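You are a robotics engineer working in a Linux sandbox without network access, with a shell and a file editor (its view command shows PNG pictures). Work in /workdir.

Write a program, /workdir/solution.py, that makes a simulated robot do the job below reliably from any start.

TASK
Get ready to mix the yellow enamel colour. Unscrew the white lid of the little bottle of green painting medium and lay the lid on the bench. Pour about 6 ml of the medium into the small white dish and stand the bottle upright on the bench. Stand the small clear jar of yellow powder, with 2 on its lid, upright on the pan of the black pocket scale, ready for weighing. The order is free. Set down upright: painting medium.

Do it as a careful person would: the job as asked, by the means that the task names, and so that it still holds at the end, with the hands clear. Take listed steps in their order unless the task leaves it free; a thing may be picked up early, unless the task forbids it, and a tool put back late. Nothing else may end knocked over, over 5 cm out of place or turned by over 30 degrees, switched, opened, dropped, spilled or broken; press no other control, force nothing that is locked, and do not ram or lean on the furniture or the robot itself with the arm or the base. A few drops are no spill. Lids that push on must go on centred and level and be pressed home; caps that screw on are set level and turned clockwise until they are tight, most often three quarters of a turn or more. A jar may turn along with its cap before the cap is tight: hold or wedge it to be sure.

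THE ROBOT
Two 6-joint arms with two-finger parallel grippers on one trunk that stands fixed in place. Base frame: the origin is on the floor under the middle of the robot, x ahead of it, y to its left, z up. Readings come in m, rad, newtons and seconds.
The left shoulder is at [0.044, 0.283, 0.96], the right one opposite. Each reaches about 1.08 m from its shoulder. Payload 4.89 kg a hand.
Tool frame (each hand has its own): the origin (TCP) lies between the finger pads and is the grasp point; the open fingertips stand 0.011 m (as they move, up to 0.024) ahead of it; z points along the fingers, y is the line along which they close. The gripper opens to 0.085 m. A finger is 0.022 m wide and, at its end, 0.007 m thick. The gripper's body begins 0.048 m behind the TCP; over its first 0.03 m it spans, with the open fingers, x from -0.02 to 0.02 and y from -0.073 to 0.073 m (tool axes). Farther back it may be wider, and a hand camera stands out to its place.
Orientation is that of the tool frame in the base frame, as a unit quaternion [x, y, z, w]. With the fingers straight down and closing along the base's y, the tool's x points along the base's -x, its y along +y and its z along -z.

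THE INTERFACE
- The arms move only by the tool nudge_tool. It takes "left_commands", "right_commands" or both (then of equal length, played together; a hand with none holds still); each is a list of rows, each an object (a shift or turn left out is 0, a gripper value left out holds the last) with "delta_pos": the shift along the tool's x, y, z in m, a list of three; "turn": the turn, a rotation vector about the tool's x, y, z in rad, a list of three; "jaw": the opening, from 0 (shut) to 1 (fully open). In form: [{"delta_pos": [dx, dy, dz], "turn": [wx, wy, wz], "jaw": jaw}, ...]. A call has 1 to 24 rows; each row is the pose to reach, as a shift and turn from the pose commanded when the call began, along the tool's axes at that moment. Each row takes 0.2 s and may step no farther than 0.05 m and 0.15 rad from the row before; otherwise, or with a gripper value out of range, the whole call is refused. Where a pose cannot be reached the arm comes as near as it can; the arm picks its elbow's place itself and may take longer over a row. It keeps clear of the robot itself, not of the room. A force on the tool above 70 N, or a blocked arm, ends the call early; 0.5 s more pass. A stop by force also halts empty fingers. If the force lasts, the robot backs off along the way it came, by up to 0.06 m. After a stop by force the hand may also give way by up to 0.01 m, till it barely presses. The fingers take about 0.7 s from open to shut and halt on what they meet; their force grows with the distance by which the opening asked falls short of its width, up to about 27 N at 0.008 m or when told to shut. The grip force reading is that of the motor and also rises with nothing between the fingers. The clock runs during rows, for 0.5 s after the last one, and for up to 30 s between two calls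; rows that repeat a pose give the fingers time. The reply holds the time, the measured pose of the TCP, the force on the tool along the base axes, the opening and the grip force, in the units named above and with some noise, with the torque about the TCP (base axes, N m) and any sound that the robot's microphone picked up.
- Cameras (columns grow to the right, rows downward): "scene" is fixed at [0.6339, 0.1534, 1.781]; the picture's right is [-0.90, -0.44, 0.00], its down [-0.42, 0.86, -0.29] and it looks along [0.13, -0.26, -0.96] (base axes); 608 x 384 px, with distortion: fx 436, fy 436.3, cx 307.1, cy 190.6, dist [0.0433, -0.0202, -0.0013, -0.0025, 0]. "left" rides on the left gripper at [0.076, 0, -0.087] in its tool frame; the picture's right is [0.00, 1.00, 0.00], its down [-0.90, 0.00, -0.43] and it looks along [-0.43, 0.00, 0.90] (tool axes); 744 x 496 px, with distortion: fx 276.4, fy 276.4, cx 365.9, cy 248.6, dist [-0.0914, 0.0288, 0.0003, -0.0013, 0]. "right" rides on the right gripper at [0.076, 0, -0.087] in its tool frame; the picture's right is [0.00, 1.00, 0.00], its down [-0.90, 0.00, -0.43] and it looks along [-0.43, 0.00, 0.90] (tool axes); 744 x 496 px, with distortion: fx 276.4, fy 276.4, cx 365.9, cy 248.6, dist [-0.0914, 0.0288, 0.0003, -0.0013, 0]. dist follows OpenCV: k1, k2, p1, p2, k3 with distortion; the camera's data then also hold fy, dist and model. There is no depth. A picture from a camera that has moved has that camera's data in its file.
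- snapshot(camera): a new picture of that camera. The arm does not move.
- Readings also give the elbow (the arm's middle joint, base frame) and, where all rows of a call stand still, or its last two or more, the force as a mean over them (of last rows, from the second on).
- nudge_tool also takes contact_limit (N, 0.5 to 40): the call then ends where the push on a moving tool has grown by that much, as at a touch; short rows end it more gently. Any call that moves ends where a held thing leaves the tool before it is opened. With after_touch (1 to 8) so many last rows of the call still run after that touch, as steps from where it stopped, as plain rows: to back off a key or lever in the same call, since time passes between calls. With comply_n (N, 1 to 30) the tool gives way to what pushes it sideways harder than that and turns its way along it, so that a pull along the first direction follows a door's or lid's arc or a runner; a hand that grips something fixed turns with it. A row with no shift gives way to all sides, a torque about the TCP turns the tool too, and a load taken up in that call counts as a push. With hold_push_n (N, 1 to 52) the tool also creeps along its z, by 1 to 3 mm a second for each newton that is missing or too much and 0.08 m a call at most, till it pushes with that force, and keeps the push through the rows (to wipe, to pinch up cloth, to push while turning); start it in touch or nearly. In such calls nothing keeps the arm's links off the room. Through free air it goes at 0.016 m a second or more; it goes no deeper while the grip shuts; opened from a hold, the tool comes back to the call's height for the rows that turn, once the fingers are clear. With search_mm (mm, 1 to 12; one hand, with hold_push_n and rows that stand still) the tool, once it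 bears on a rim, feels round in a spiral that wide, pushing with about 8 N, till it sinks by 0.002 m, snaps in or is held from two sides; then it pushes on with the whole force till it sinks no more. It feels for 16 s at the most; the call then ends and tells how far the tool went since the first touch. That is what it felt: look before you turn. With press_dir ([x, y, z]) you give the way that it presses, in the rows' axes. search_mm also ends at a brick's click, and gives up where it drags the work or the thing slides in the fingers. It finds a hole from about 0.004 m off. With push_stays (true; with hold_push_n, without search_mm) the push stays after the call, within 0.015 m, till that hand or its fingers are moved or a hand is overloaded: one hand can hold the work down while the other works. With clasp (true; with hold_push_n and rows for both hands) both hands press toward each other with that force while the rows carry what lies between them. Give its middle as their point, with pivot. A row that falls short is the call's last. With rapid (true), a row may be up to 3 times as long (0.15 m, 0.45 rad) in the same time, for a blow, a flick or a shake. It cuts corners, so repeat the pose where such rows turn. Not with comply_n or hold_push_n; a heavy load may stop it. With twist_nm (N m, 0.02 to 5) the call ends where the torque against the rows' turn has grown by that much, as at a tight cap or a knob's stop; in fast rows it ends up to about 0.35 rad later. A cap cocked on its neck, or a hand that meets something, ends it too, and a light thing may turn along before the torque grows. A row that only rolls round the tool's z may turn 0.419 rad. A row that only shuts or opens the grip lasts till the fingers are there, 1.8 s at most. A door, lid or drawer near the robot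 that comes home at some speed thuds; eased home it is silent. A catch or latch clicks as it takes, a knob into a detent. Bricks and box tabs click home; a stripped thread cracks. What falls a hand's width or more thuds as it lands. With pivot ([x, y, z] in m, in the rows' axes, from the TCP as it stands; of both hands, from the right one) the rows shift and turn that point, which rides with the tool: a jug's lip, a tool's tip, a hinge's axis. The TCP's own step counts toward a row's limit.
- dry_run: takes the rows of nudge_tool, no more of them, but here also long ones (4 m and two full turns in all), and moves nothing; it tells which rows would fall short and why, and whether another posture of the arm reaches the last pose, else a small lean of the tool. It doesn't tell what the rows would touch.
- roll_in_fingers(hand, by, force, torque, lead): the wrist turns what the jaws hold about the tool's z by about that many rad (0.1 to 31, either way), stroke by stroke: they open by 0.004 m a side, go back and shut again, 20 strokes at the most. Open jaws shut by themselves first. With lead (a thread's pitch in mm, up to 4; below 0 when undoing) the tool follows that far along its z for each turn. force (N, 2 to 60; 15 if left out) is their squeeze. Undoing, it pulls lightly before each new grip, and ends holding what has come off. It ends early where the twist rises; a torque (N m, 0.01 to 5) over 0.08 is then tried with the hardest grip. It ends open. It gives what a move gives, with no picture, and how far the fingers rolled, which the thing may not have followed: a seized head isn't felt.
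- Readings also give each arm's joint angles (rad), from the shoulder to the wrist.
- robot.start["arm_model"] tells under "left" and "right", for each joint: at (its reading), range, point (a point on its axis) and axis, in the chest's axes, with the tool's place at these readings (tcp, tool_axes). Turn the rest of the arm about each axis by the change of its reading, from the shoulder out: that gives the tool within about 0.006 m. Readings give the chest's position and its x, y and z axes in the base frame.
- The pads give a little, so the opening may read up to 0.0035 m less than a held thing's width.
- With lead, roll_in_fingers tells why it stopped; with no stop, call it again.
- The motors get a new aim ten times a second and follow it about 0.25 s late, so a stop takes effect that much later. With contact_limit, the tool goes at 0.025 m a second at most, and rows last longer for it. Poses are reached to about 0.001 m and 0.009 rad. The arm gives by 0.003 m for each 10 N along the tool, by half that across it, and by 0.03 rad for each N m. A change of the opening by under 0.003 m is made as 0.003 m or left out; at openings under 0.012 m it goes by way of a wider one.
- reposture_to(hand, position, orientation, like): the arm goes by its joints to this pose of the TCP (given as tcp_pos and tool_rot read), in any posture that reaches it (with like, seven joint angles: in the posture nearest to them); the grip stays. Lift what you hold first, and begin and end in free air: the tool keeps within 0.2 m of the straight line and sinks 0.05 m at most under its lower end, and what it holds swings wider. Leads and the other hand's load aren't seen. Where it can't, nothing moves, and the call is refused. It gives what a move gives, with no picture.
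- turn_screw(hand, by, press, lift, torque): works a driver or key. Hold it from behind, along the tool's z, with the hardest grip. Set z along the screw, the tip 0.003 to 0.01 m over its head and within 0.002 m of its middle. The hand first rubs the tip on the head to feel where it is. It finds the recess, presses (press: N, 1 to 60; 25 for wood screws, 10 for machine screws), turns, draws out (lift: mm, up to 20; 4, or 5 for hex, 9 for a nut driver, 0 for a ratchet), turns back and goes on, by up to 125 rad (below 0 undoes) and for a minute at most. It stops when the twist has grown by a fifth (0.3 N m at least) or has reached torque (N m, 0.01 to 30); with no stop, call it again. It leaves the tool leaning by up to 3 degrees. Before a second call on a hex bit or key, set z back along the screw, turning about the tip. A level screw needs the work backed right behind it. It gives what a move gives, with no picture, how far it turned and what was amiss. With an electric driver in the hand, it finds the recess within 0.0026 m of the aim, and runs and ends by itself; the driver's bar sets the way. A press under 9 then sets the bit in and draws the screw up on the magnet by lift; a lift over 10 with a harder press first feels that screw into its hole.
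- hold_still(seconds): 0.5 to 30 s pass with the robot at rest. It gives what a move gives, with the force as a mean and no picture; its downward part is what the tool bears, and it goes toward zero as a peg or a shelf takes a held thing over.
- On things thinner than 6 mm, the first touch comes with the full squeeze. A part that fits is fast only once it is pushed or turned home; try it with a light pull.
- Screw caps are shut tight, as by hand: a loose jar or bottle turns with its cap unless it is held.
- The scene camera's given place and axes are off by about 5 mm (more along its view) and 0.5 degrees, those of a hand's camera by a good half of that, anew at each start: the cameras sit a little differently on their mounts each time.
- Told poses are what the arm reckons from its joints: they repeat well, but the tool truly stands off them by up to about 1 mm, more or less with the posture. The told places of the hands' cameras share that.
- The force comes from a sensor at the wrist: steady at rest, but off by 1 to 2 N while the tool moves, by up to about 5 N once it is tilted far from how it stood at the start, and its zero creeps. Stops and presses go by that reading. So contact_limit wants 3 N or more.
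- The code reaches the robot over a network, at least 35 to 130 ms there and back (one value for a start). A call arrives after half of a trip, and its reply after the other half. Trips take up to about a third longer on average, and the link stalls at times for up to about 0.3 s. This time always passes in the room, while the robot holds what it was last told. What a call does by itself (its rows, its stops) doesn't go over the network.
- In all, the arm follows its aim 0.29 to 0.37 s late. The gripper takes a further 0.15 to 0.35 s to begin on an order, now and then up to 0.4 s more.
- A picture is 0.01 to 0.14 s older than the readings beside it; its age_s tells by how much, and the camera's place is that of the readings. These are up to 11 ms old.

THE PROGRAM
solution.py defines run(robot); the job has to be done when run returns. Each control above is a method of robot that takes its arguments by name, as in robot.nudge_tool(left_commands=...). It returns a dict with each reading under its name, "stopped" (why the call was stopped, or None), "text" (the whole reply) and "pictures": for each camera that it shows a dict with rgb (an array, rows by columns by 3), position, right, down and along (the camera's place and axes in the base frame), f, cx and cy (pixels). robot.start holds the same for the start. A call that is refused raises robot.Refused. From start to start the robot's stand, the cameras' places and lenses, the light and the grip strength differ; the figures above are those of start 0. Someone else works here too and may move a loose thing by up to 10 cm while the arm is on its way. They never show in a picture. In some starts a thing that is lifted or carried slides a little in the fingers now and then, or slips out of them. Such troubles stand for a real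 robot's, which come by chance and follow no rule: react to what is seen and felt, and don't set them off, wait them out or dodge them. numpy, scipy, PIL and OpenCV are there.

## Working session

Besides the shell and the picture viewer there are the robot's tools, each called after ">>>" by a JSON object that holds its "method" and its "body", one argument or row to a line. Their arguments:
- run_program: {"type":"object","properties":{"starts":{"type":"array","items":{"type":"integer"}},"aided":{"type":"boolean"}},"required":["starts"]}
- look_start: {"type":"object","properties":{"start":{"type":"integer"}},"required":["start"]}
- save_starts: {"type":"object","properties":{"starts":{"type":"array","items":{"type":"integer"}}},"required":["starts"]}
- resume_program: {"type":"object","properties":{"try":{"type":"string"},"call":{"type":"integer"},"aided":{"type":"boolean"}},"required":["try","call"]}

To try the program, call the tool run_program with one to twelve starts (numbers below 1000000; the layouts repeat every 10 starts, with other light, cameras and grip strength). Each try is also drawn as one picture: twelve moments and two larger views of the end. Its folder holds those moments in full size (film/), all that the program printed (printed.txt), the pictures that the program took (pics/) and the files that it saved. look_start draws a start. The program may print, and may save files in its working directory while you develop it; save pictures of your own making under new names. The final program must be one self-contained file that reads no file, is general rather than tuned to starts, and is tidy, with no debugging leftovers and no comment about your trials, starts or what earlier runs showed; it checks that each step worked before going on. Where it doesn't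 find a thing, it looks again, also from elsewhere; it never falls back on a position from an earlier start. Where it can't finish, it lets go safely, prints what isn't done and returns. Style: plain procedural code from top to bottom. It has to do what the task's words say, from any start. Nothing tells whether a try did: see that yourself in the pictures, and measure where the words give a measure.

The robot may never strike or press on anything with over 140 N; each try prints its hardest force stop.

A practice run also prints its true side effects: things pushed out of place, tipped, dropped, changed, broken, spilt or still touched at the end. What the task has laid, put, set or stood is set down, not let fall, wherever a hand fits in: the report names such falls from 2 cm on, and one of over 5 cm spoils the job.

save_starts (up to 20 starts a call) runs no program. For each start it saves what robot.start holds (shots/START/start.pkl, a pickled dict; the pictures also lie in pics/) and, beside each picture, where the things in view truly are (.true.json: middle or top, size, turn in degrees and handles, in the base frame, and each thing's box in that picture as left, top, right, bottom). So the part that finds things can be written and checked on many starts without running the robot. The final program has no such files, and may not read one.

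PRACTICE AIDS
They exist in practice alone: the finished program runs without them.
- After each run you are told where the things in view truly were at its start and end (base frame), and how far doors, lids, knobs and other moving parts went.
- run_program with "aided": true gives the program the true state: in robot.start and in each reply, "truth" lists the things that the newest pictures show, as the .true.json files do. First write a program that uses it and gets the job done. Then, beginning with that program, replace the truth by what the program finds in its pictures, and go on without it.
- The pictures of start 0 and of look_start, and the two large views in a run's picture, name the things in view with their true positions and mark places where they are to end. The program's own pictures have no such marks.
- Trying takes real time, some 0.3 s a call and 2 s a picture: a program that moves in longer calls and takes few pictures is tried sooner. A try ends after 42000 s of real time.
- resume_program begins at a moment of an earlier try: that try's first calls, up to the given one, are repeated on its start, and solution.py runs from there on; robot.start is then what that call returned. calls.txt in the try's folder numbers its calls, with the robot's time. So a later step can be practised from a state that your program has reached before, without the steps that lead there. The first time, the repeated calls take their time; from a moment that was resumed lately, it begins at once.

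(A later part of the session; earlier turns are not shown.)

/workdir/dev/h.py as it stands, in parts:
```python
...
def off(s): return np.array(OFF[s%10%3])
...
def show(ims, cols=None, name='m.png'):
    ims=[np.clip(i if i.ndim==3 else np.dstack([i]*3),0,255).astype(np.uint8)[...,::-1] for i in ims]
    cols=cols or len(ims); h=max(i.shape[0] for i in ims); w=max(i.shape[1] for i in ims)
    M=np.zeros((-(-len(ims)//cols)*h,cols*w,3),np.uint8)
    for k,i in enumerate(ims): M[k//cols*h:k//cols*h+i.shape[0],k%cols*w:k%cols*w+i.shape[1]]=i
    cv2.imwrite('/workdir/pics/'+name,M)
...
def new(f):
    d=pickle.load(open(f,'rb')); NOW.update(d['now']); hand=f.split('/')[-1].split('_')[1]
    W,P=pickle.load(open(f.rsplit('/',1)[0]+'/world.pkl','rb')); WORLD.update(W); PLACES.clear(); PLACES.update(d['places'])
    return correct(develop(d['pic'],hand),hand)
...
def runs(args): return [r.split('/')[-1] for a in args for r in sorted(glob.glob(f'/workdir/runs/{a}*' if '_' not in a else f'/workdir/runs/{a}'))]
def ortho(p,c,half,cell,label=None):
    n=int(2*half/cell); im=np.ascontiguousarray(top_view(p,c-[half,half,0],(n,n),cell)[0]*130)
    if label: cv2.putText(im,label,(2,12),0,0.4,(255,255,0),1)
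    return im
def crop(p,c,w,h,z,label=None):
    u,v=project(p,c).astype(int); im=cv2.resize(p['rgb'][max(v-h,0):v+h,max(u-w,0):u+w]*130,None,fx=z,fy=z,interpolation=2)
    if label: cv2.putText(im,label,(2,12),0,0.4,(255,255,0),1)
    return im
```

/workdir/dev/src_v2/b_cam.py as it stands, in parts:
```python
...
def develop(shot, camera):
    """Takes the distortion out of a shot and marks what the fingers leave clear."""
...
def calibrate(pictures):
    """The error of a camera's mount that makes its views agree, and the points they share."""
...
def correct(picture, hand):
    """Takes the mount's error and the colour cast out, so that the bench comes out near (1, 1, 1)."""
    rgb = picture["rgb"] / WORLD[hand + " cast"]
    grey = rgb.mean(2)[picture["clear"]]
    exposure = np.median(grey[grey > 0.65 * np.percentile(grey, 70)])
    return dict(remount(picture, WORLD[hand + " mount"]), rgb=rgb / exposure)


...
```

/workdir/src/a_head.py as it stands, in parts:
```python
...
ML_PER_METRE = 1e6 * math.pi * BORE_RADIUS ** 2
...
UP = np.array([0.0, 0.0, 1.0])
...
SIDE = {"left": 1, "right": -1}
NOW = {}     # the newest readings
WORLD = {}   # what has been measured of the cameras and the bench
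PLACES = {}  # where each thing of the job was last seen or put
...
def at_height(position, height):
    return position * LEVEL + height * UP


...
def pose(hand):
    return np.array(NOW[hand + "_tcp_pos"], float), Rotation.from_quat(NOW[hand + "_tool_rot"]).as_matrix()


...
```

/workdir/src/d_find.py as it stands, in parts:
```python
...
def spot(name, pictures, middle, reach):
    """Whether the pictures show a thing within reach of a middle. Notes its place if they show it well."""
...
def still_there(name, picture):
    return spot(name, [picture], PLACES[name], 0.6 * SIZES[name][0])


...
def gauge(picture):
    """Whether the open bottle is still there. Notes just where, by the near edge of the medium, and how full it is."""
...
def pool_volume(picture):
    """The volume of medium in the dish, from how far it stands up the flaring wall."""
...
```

View /workdir/runs/032_start45/film.png

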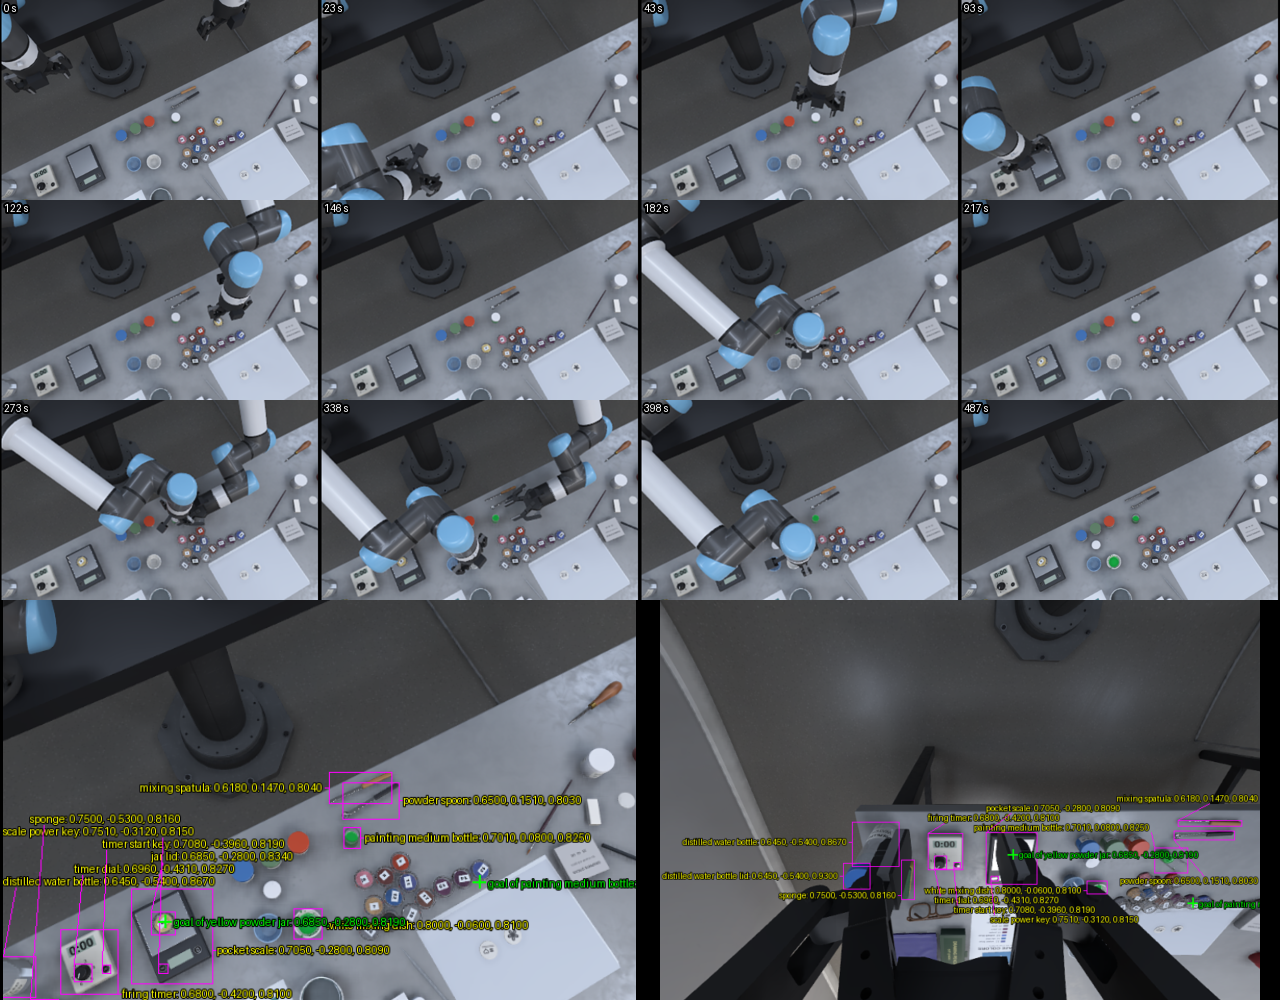

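```bash
cd /workdir; cat > dev/v20.py <<'E'
exec(open('/workdir/dev/h.py').read())
import json
from PIL import Image
MOUNT=np.column_stack([[0,1,0],[-0.9026,0,-0.4305],[-0.4305,0,0.9026]])
def load(f,width=None):
    shot=json.load(open(f[:-3]+'json')); shot['rgb']=np.array(Image.open(f).convert('RGB')); hand=f[:-4].split('_')[-1]
    A=np.column_stack([shot['right'],shot['down'],shot['along']])@MOUNT.T
    NOW.update({hand+'_tcp_pos':np.array(shot['position'])-A@[0.076,0,-0.087],hand+'_tool_rot':Rotation.from_matrix(A).as_quat(),hand+'_grip_width':width or 0.05})
    return develop(shot,hand)
ims=[]
for r in runs(sys.argv[1:]):
    s=int(r.split('start')[1]); F={h:sorted(glob.glob(f'/workdir/runs/{r}/pics/*_{h}.png'))[1:] for h in SIDE}
    for h in SIDE:
        views=[load(f,0.085) for f in F[h][:6]]
        WORLD[h+' mount'],_=calibrate(views)
        c=np.vstack([v['rgb'][v['clear']][::20] for v in views]); c=c[c.mean(1)>np.percentile(c.mean(1),40)]
        WORLD[h+' cast']=np.median(c/c[:,1:2],0)
    PLACES.clear(); PLACES['dish']=np.array([0.75,-0.11,0.8])+off(s); PLACES['open bottle']=np.array([0.65,0.03,0.8])+off(s)
    P=[correct(load(f),'right') for f in F['right'][-3:]]
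    spot('dish',P,PLACES['dish'],0.12)
    pools=[]
    for p in P: still_there('dish',p); pools.append(round(float(pool_volume(p)),1))
    lid=spot('lid',P,np.array([0.66,-0.13,0.8])+off(s),0.13)
    L=[]
    for f in F['left'][-14:]:
        p=correct(load(f,0.048),'left'); t,A=pose('left')
        if abs(t[2]-0.8465)<0.004 and abs(A[2,2]+0.358)<0.05:
            PLACES['open bottle']=at_height(t+0.074*A[:,2],0.8); WORLD['level']=0.035
            if gauge(p): L.append(round(WORLD['level']*1000,1))
    print(r,'pool',pools,'levels',[float(x) for x in L],'gone',round((L[-2]-L[-1])*ML_PER_METRE/1000,1),'lid',lid,PLACES.get('lid',UP).round(3))
    ims.append(ortho(P[0],PLACES['dish']+[-0.03,0,0.01],0.16,0.0005,str(s)))
show(ims,4)
E
python3 dev/v20.py 032; python3 - <<'E'
from PIL import Image
fs=['032_start45/pics/213_left','032_start45/pics/219_left','032_start45/pics/228_left','032_start45/pics/257_left','032_start45/pics/265_left','032_start45/pics/272_left']
M=Image.new('RGB',(3*420,2*340))
for k,f in enumerate(fs): M.paste(Image.open(f'/workdir/runs/{f}.png').crop((156,140,576,480)),(k%3*420,k//3*340))
M.save('/workdir/pics/s45.png')
E
```

```text
032_start34 pool [6.0, 6.0, 6.2] levels [13.0, 36.6, 23.9] gone 6.2 lid True [ 0.664 -0.198  0.8  ]
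032_start35 pool [5.5, 5.6, 5.6] levels [11.8, 37.3, 25.8] gone 5.6 lid True [ 0.718 -0.09   0.8  ]
032_start36 pool [6.0, 6.4, 6.4] levels [11.3, 37.3, 24.5] gone 6.3 lid True [ 0.762 -0.144  0.8  ]
032_start37 pool [6.4, 6.4, 6.6] levels [12.1, 37.0, 24.3] gone 6.2 lid True [ 0.662 -0.198  0.8  ]
032_start38 pool [6.4, 6.2, 6.4] levels [12.2, 37.1, 24.8] gone 6.0 lid True [ 0.709 -0.152  0.8  ]
032_start39 pool [5.8, 5.6, 5.8] levels [12.0, 36.9, 24.9] gone 5.9 lid True [ 0.762 -0.207  0.8  ]
032_start40 pool [5.8, 6.0, 6.0] levels [11.9, 38.4] gone -13.0 lid True [ 0.762 -0.143  0.8  ]
032_start41 pool [5.8, 6.0, 6.2] levels [11.5, 36.9, 24.3] gone 6.2 lid True [ 0.664 -0.198  0.8  ]
032_start42 pool [5.8, 5.8, 5.8] levels [11.0, 37.2, 25.3] gone 5.8 lid True [ 0.709 -0.153  0.8  ]
032_start43 pool [5.6, 5.6, 5.8] levels [12.6, 37.0, 24.8] gone 6.0 lid True [ 0.761 -0.206  0.8  ]
032_start44 pool [5.8, 5.8, 5.8] levels [12.0, 36.5, 24.8] gone 5.7 lid True [ 0.663 -0.198  0.8  ]
032_start45 pool [6.6, 6.6, 6.8] levels [11.7, 37.3, 37.4, 23.9] gone 6.6 lid True [ 0.717 -0.09   0.8  ]
```

View /workdir/pics/m.png

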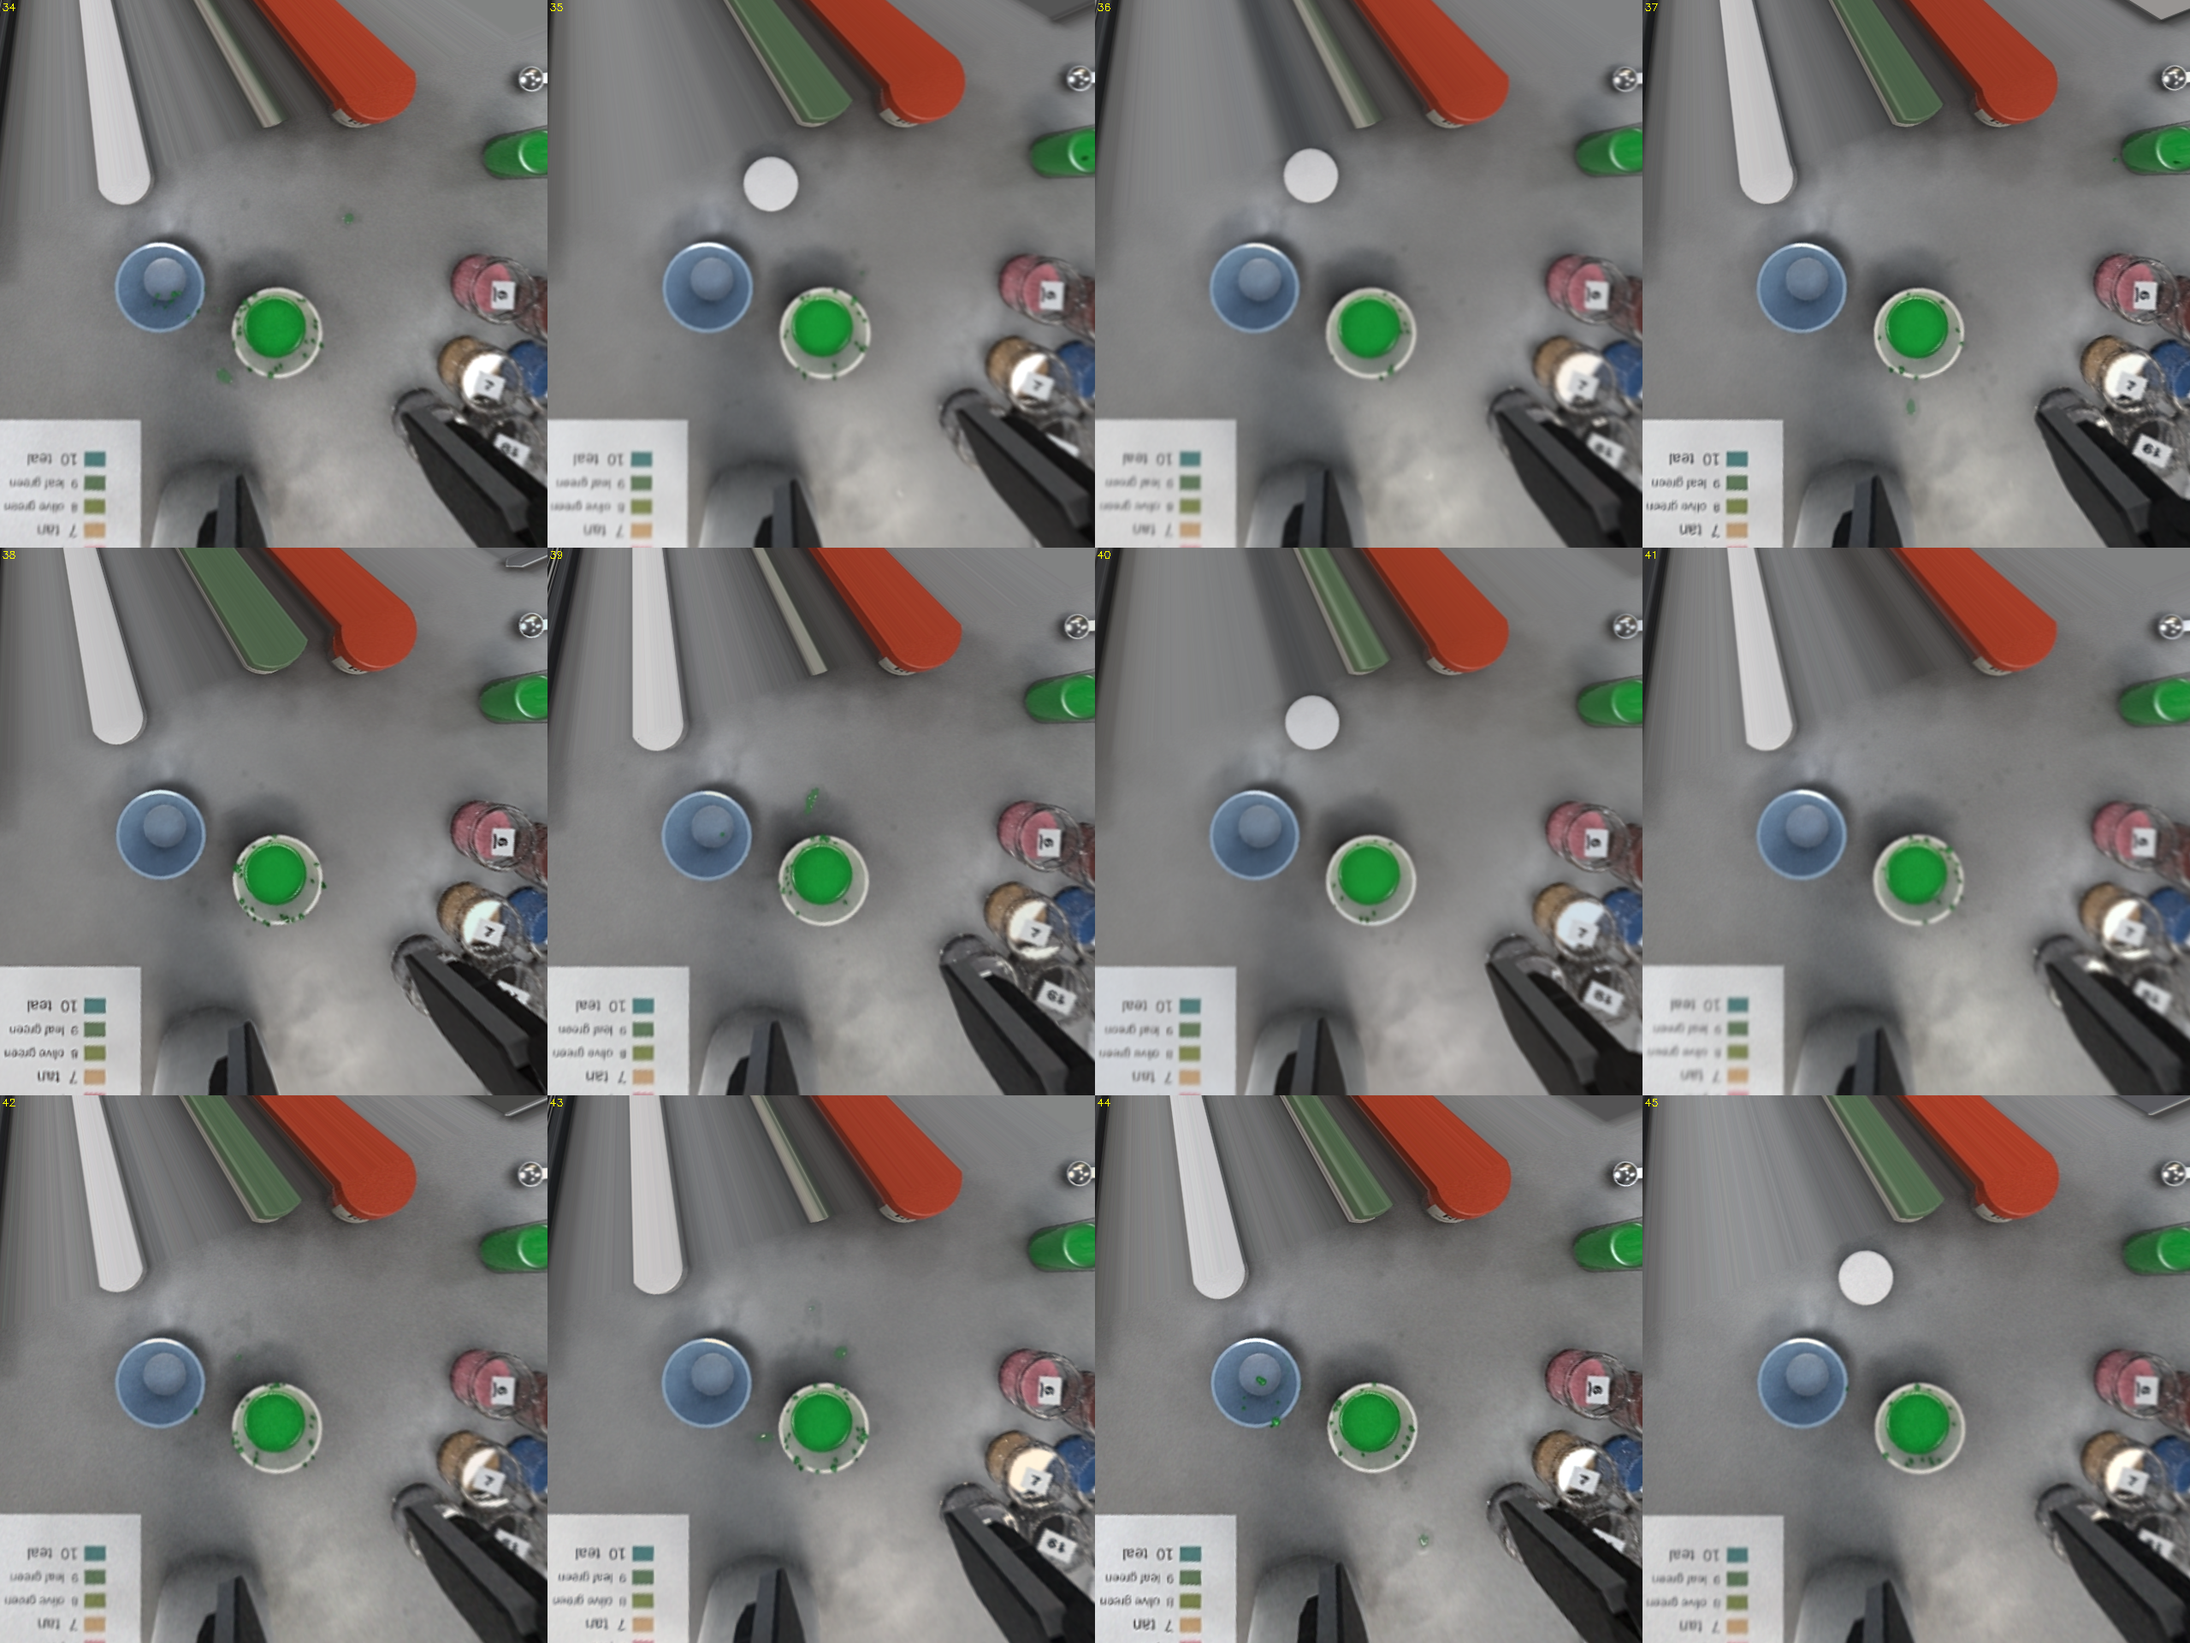

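View /workdir/pics/s45.png

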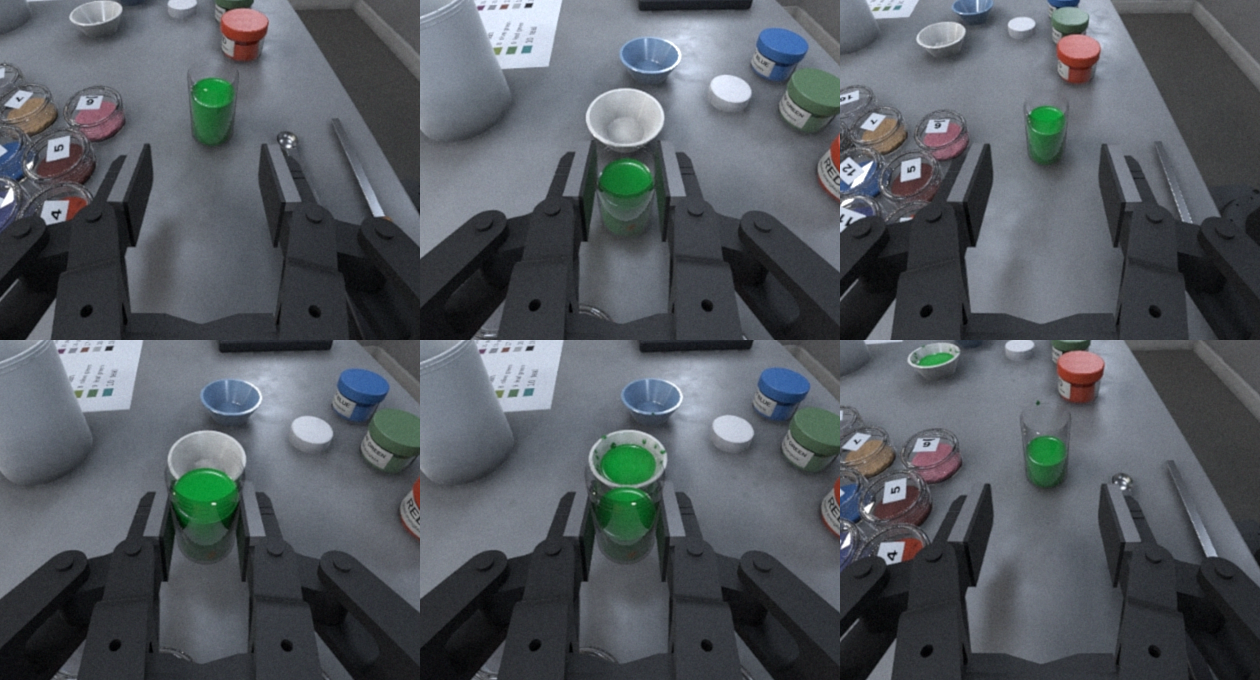

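```bash
cd /workdir; python3 - <<'E'
s=open('dev/v20.py').read()
a=s.index("    L=[]\n"); b=s.index("show(ims,4)")
s=s[:a]+'''    groups=[F['left'][-5:]] if s!=45 else [[F['left'][i] for i in (-10,-9,-9,-8,-7)],F['left'][-5:]]
    for g in groups:
        L=[];Z=[]
        for f in (g[0],g[4]):
            p=correct(load(f,0.048),'left'); t,A=pose('left'); Z.append(t[2])
            PLACES['open bottle']=at_height(t+0.074*A[:,2],0.8); WORLD['level']=0.035
            L.append(WORLD['level']*1000 if gauge(p) else np.nan)
        print(s,'pool',np.median(pools),'levels',np.round(L,1),'gone',round((L[0]-L[1])*ML_PER_METRE/1000,1),'hand higher at release than at grip, mm',round((Z[1]-Z[0])*1000,1))
    im=np.array(Image.open(sorted(glob.glob(f'/workdir/runs/{r}/film/*.png'))[-1]).convert('RGB')); cv2.putText(im,str(s),(40,40),0,0.8,(255,255,0),2); ims.append(im)
show(ims,3)
'''
open('dev/v21.py','w').write(s)
E
python3 dev/v21.py 032; cmp solution.py runs/032_start45/solution.py && echo "solution.py = the one run"; grep -nE "open\(|pickle|truth|print\(" solution.py
```

```text
34 pool 6.0 levels [36.6 23.9] gone 6.2 hand higher at release than at grip, mm 3.4
35 pool 5.6 levels [37.3 25.8] gone 5.6 hand higher at release than at grip, mm 0.5
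36 pool 6.4 levels [37.3 24.5] gone 6.3 hand higher at release than at grip, mm -0.2
37 pool 6.4 levels [37.  24.3] gone 6.2 hand higher at release than at grip, mm -0.1
38 pool 6.4 levels [37.1 24.8] gone 6.0 hand higher at release than at grip, mm -0.2
39 pool 5.8 levels [36.9 24.9] gone 5.9 hand higher at release than at grip, mm 1.4
40 pool 6.0 levels [38.4 26.1] gone 6.0 hand higher at release than at grip, mm 2.5
41 pool 6.0 levels [36.9 24.3] gone 6.2 hand higher at release than at grip, mm -0.8
42 pool 5.8 levels [37.2 25.3] gone 5.8 hand higher at release than at grip, mm -0.5
43 pool 5.6 levels [37.  24.8] gone 6.0 hand higher at release than at grip, mm -0.4
44 pool 5.8 levels [36.5 24.8] gone 5.7 hand higher at release than at grip, mm 0.4
45 pool 6.6 levels [37.3 37.2] gone 0.0 hand higher at release than at grip, mm 27.2
45 pool 6.6 levels [37.4 23.9] gone 6.6 hand higher at release than at grip, mm 2.4
solution.py = the one run
1187:        print(f"Not done: {what} ({trouble}).")
```

View /workdir/pics/m.png

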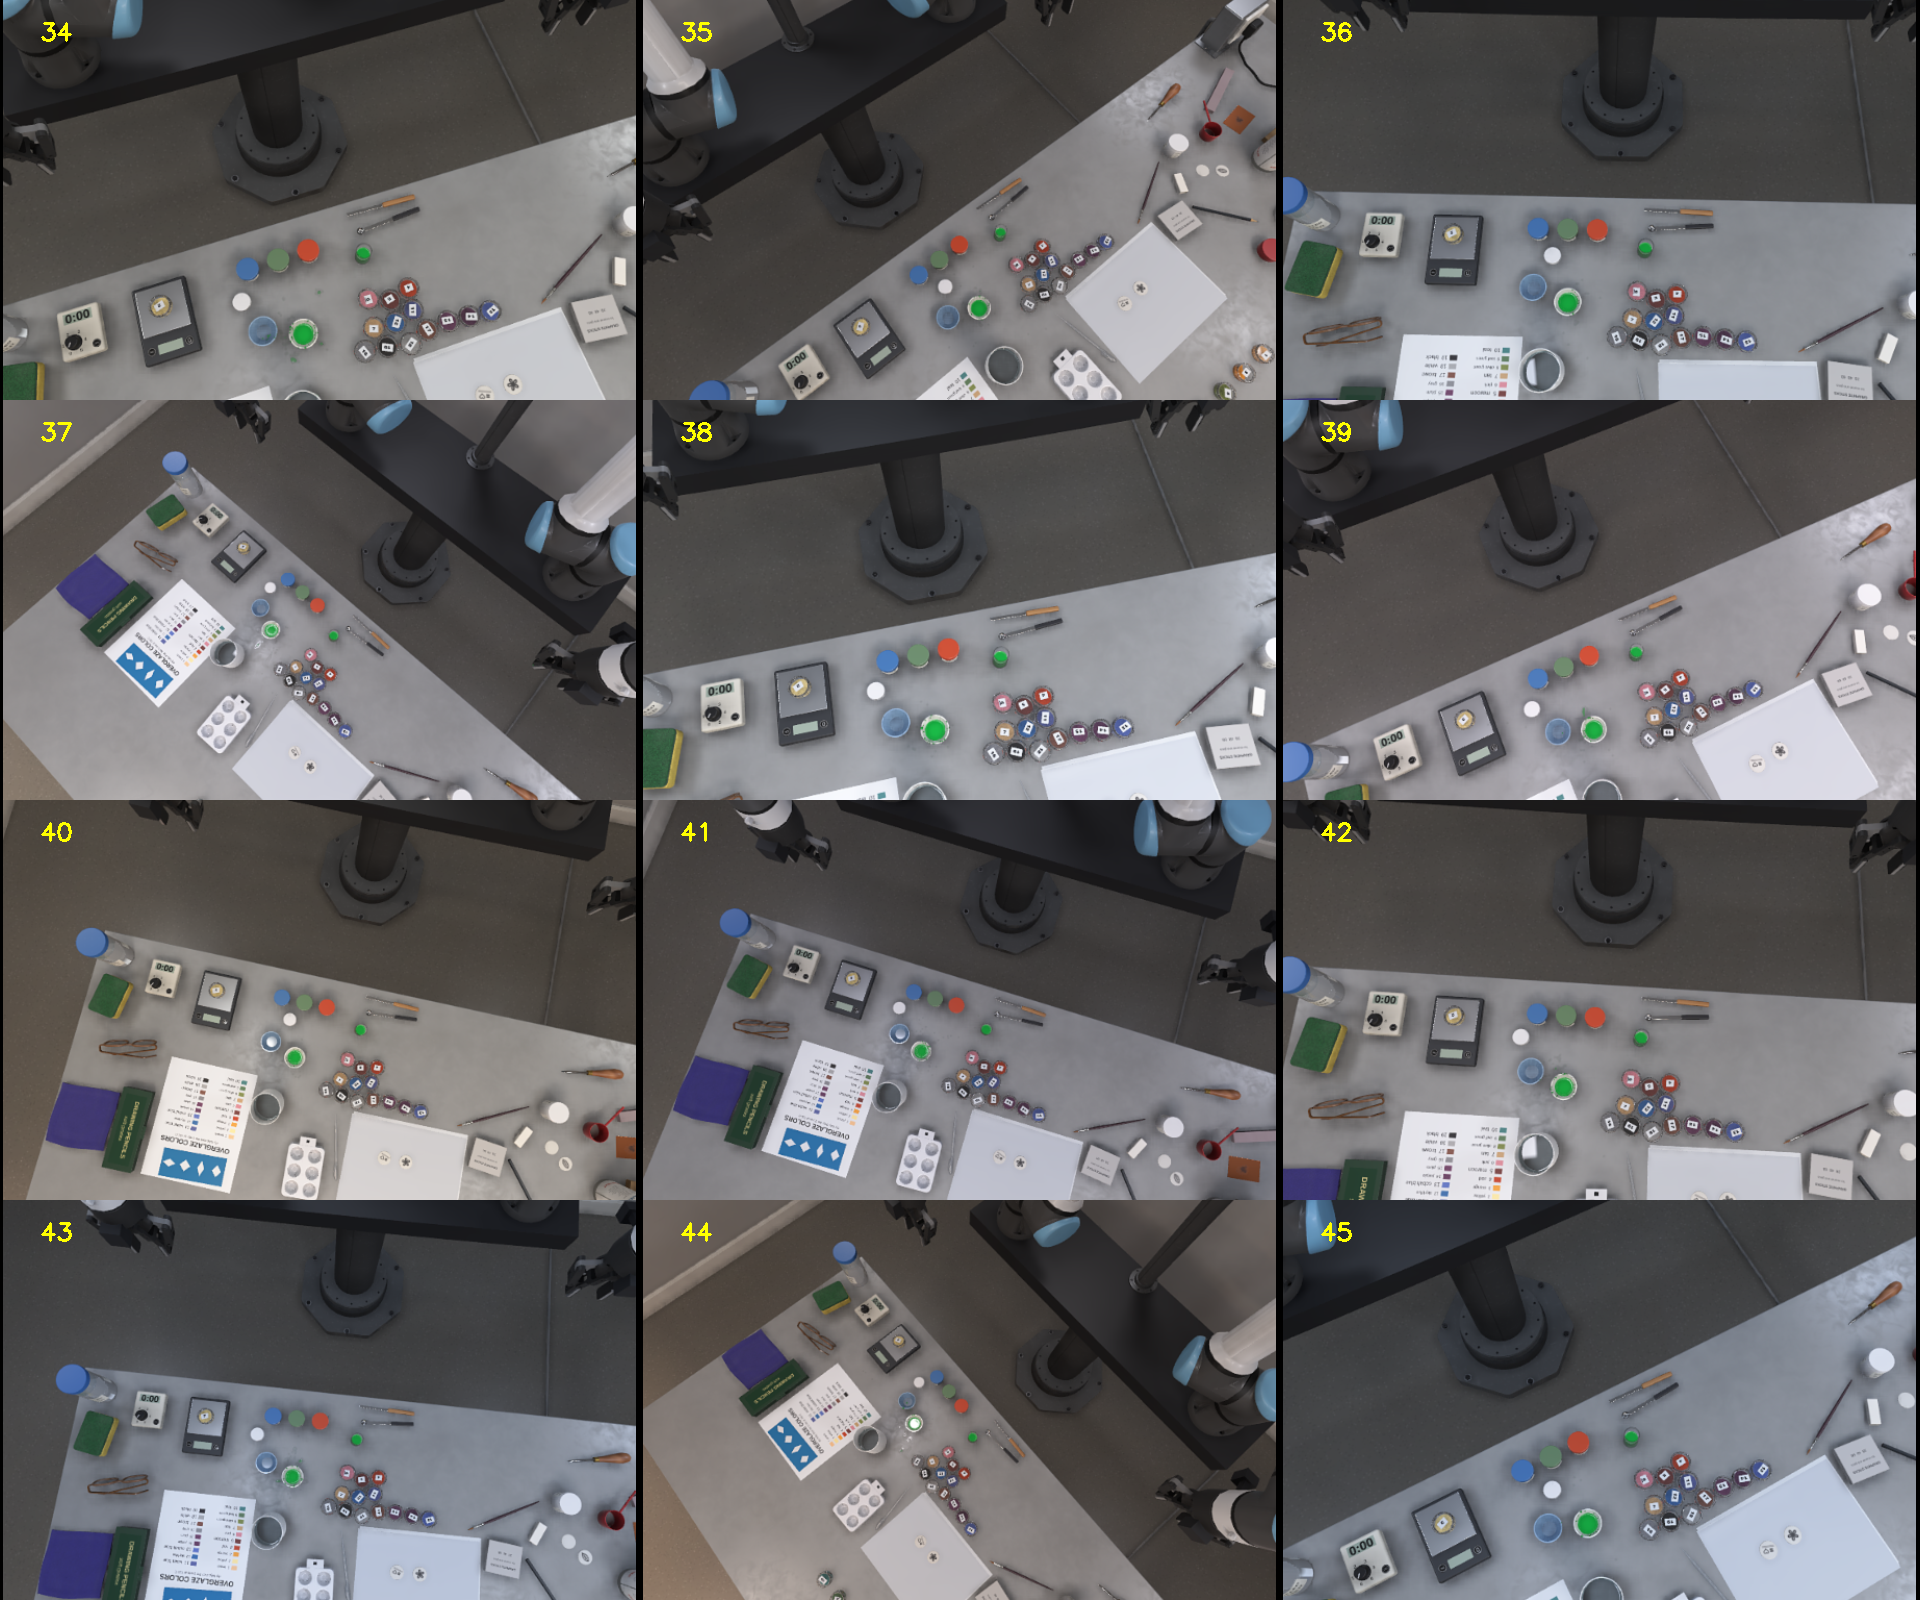

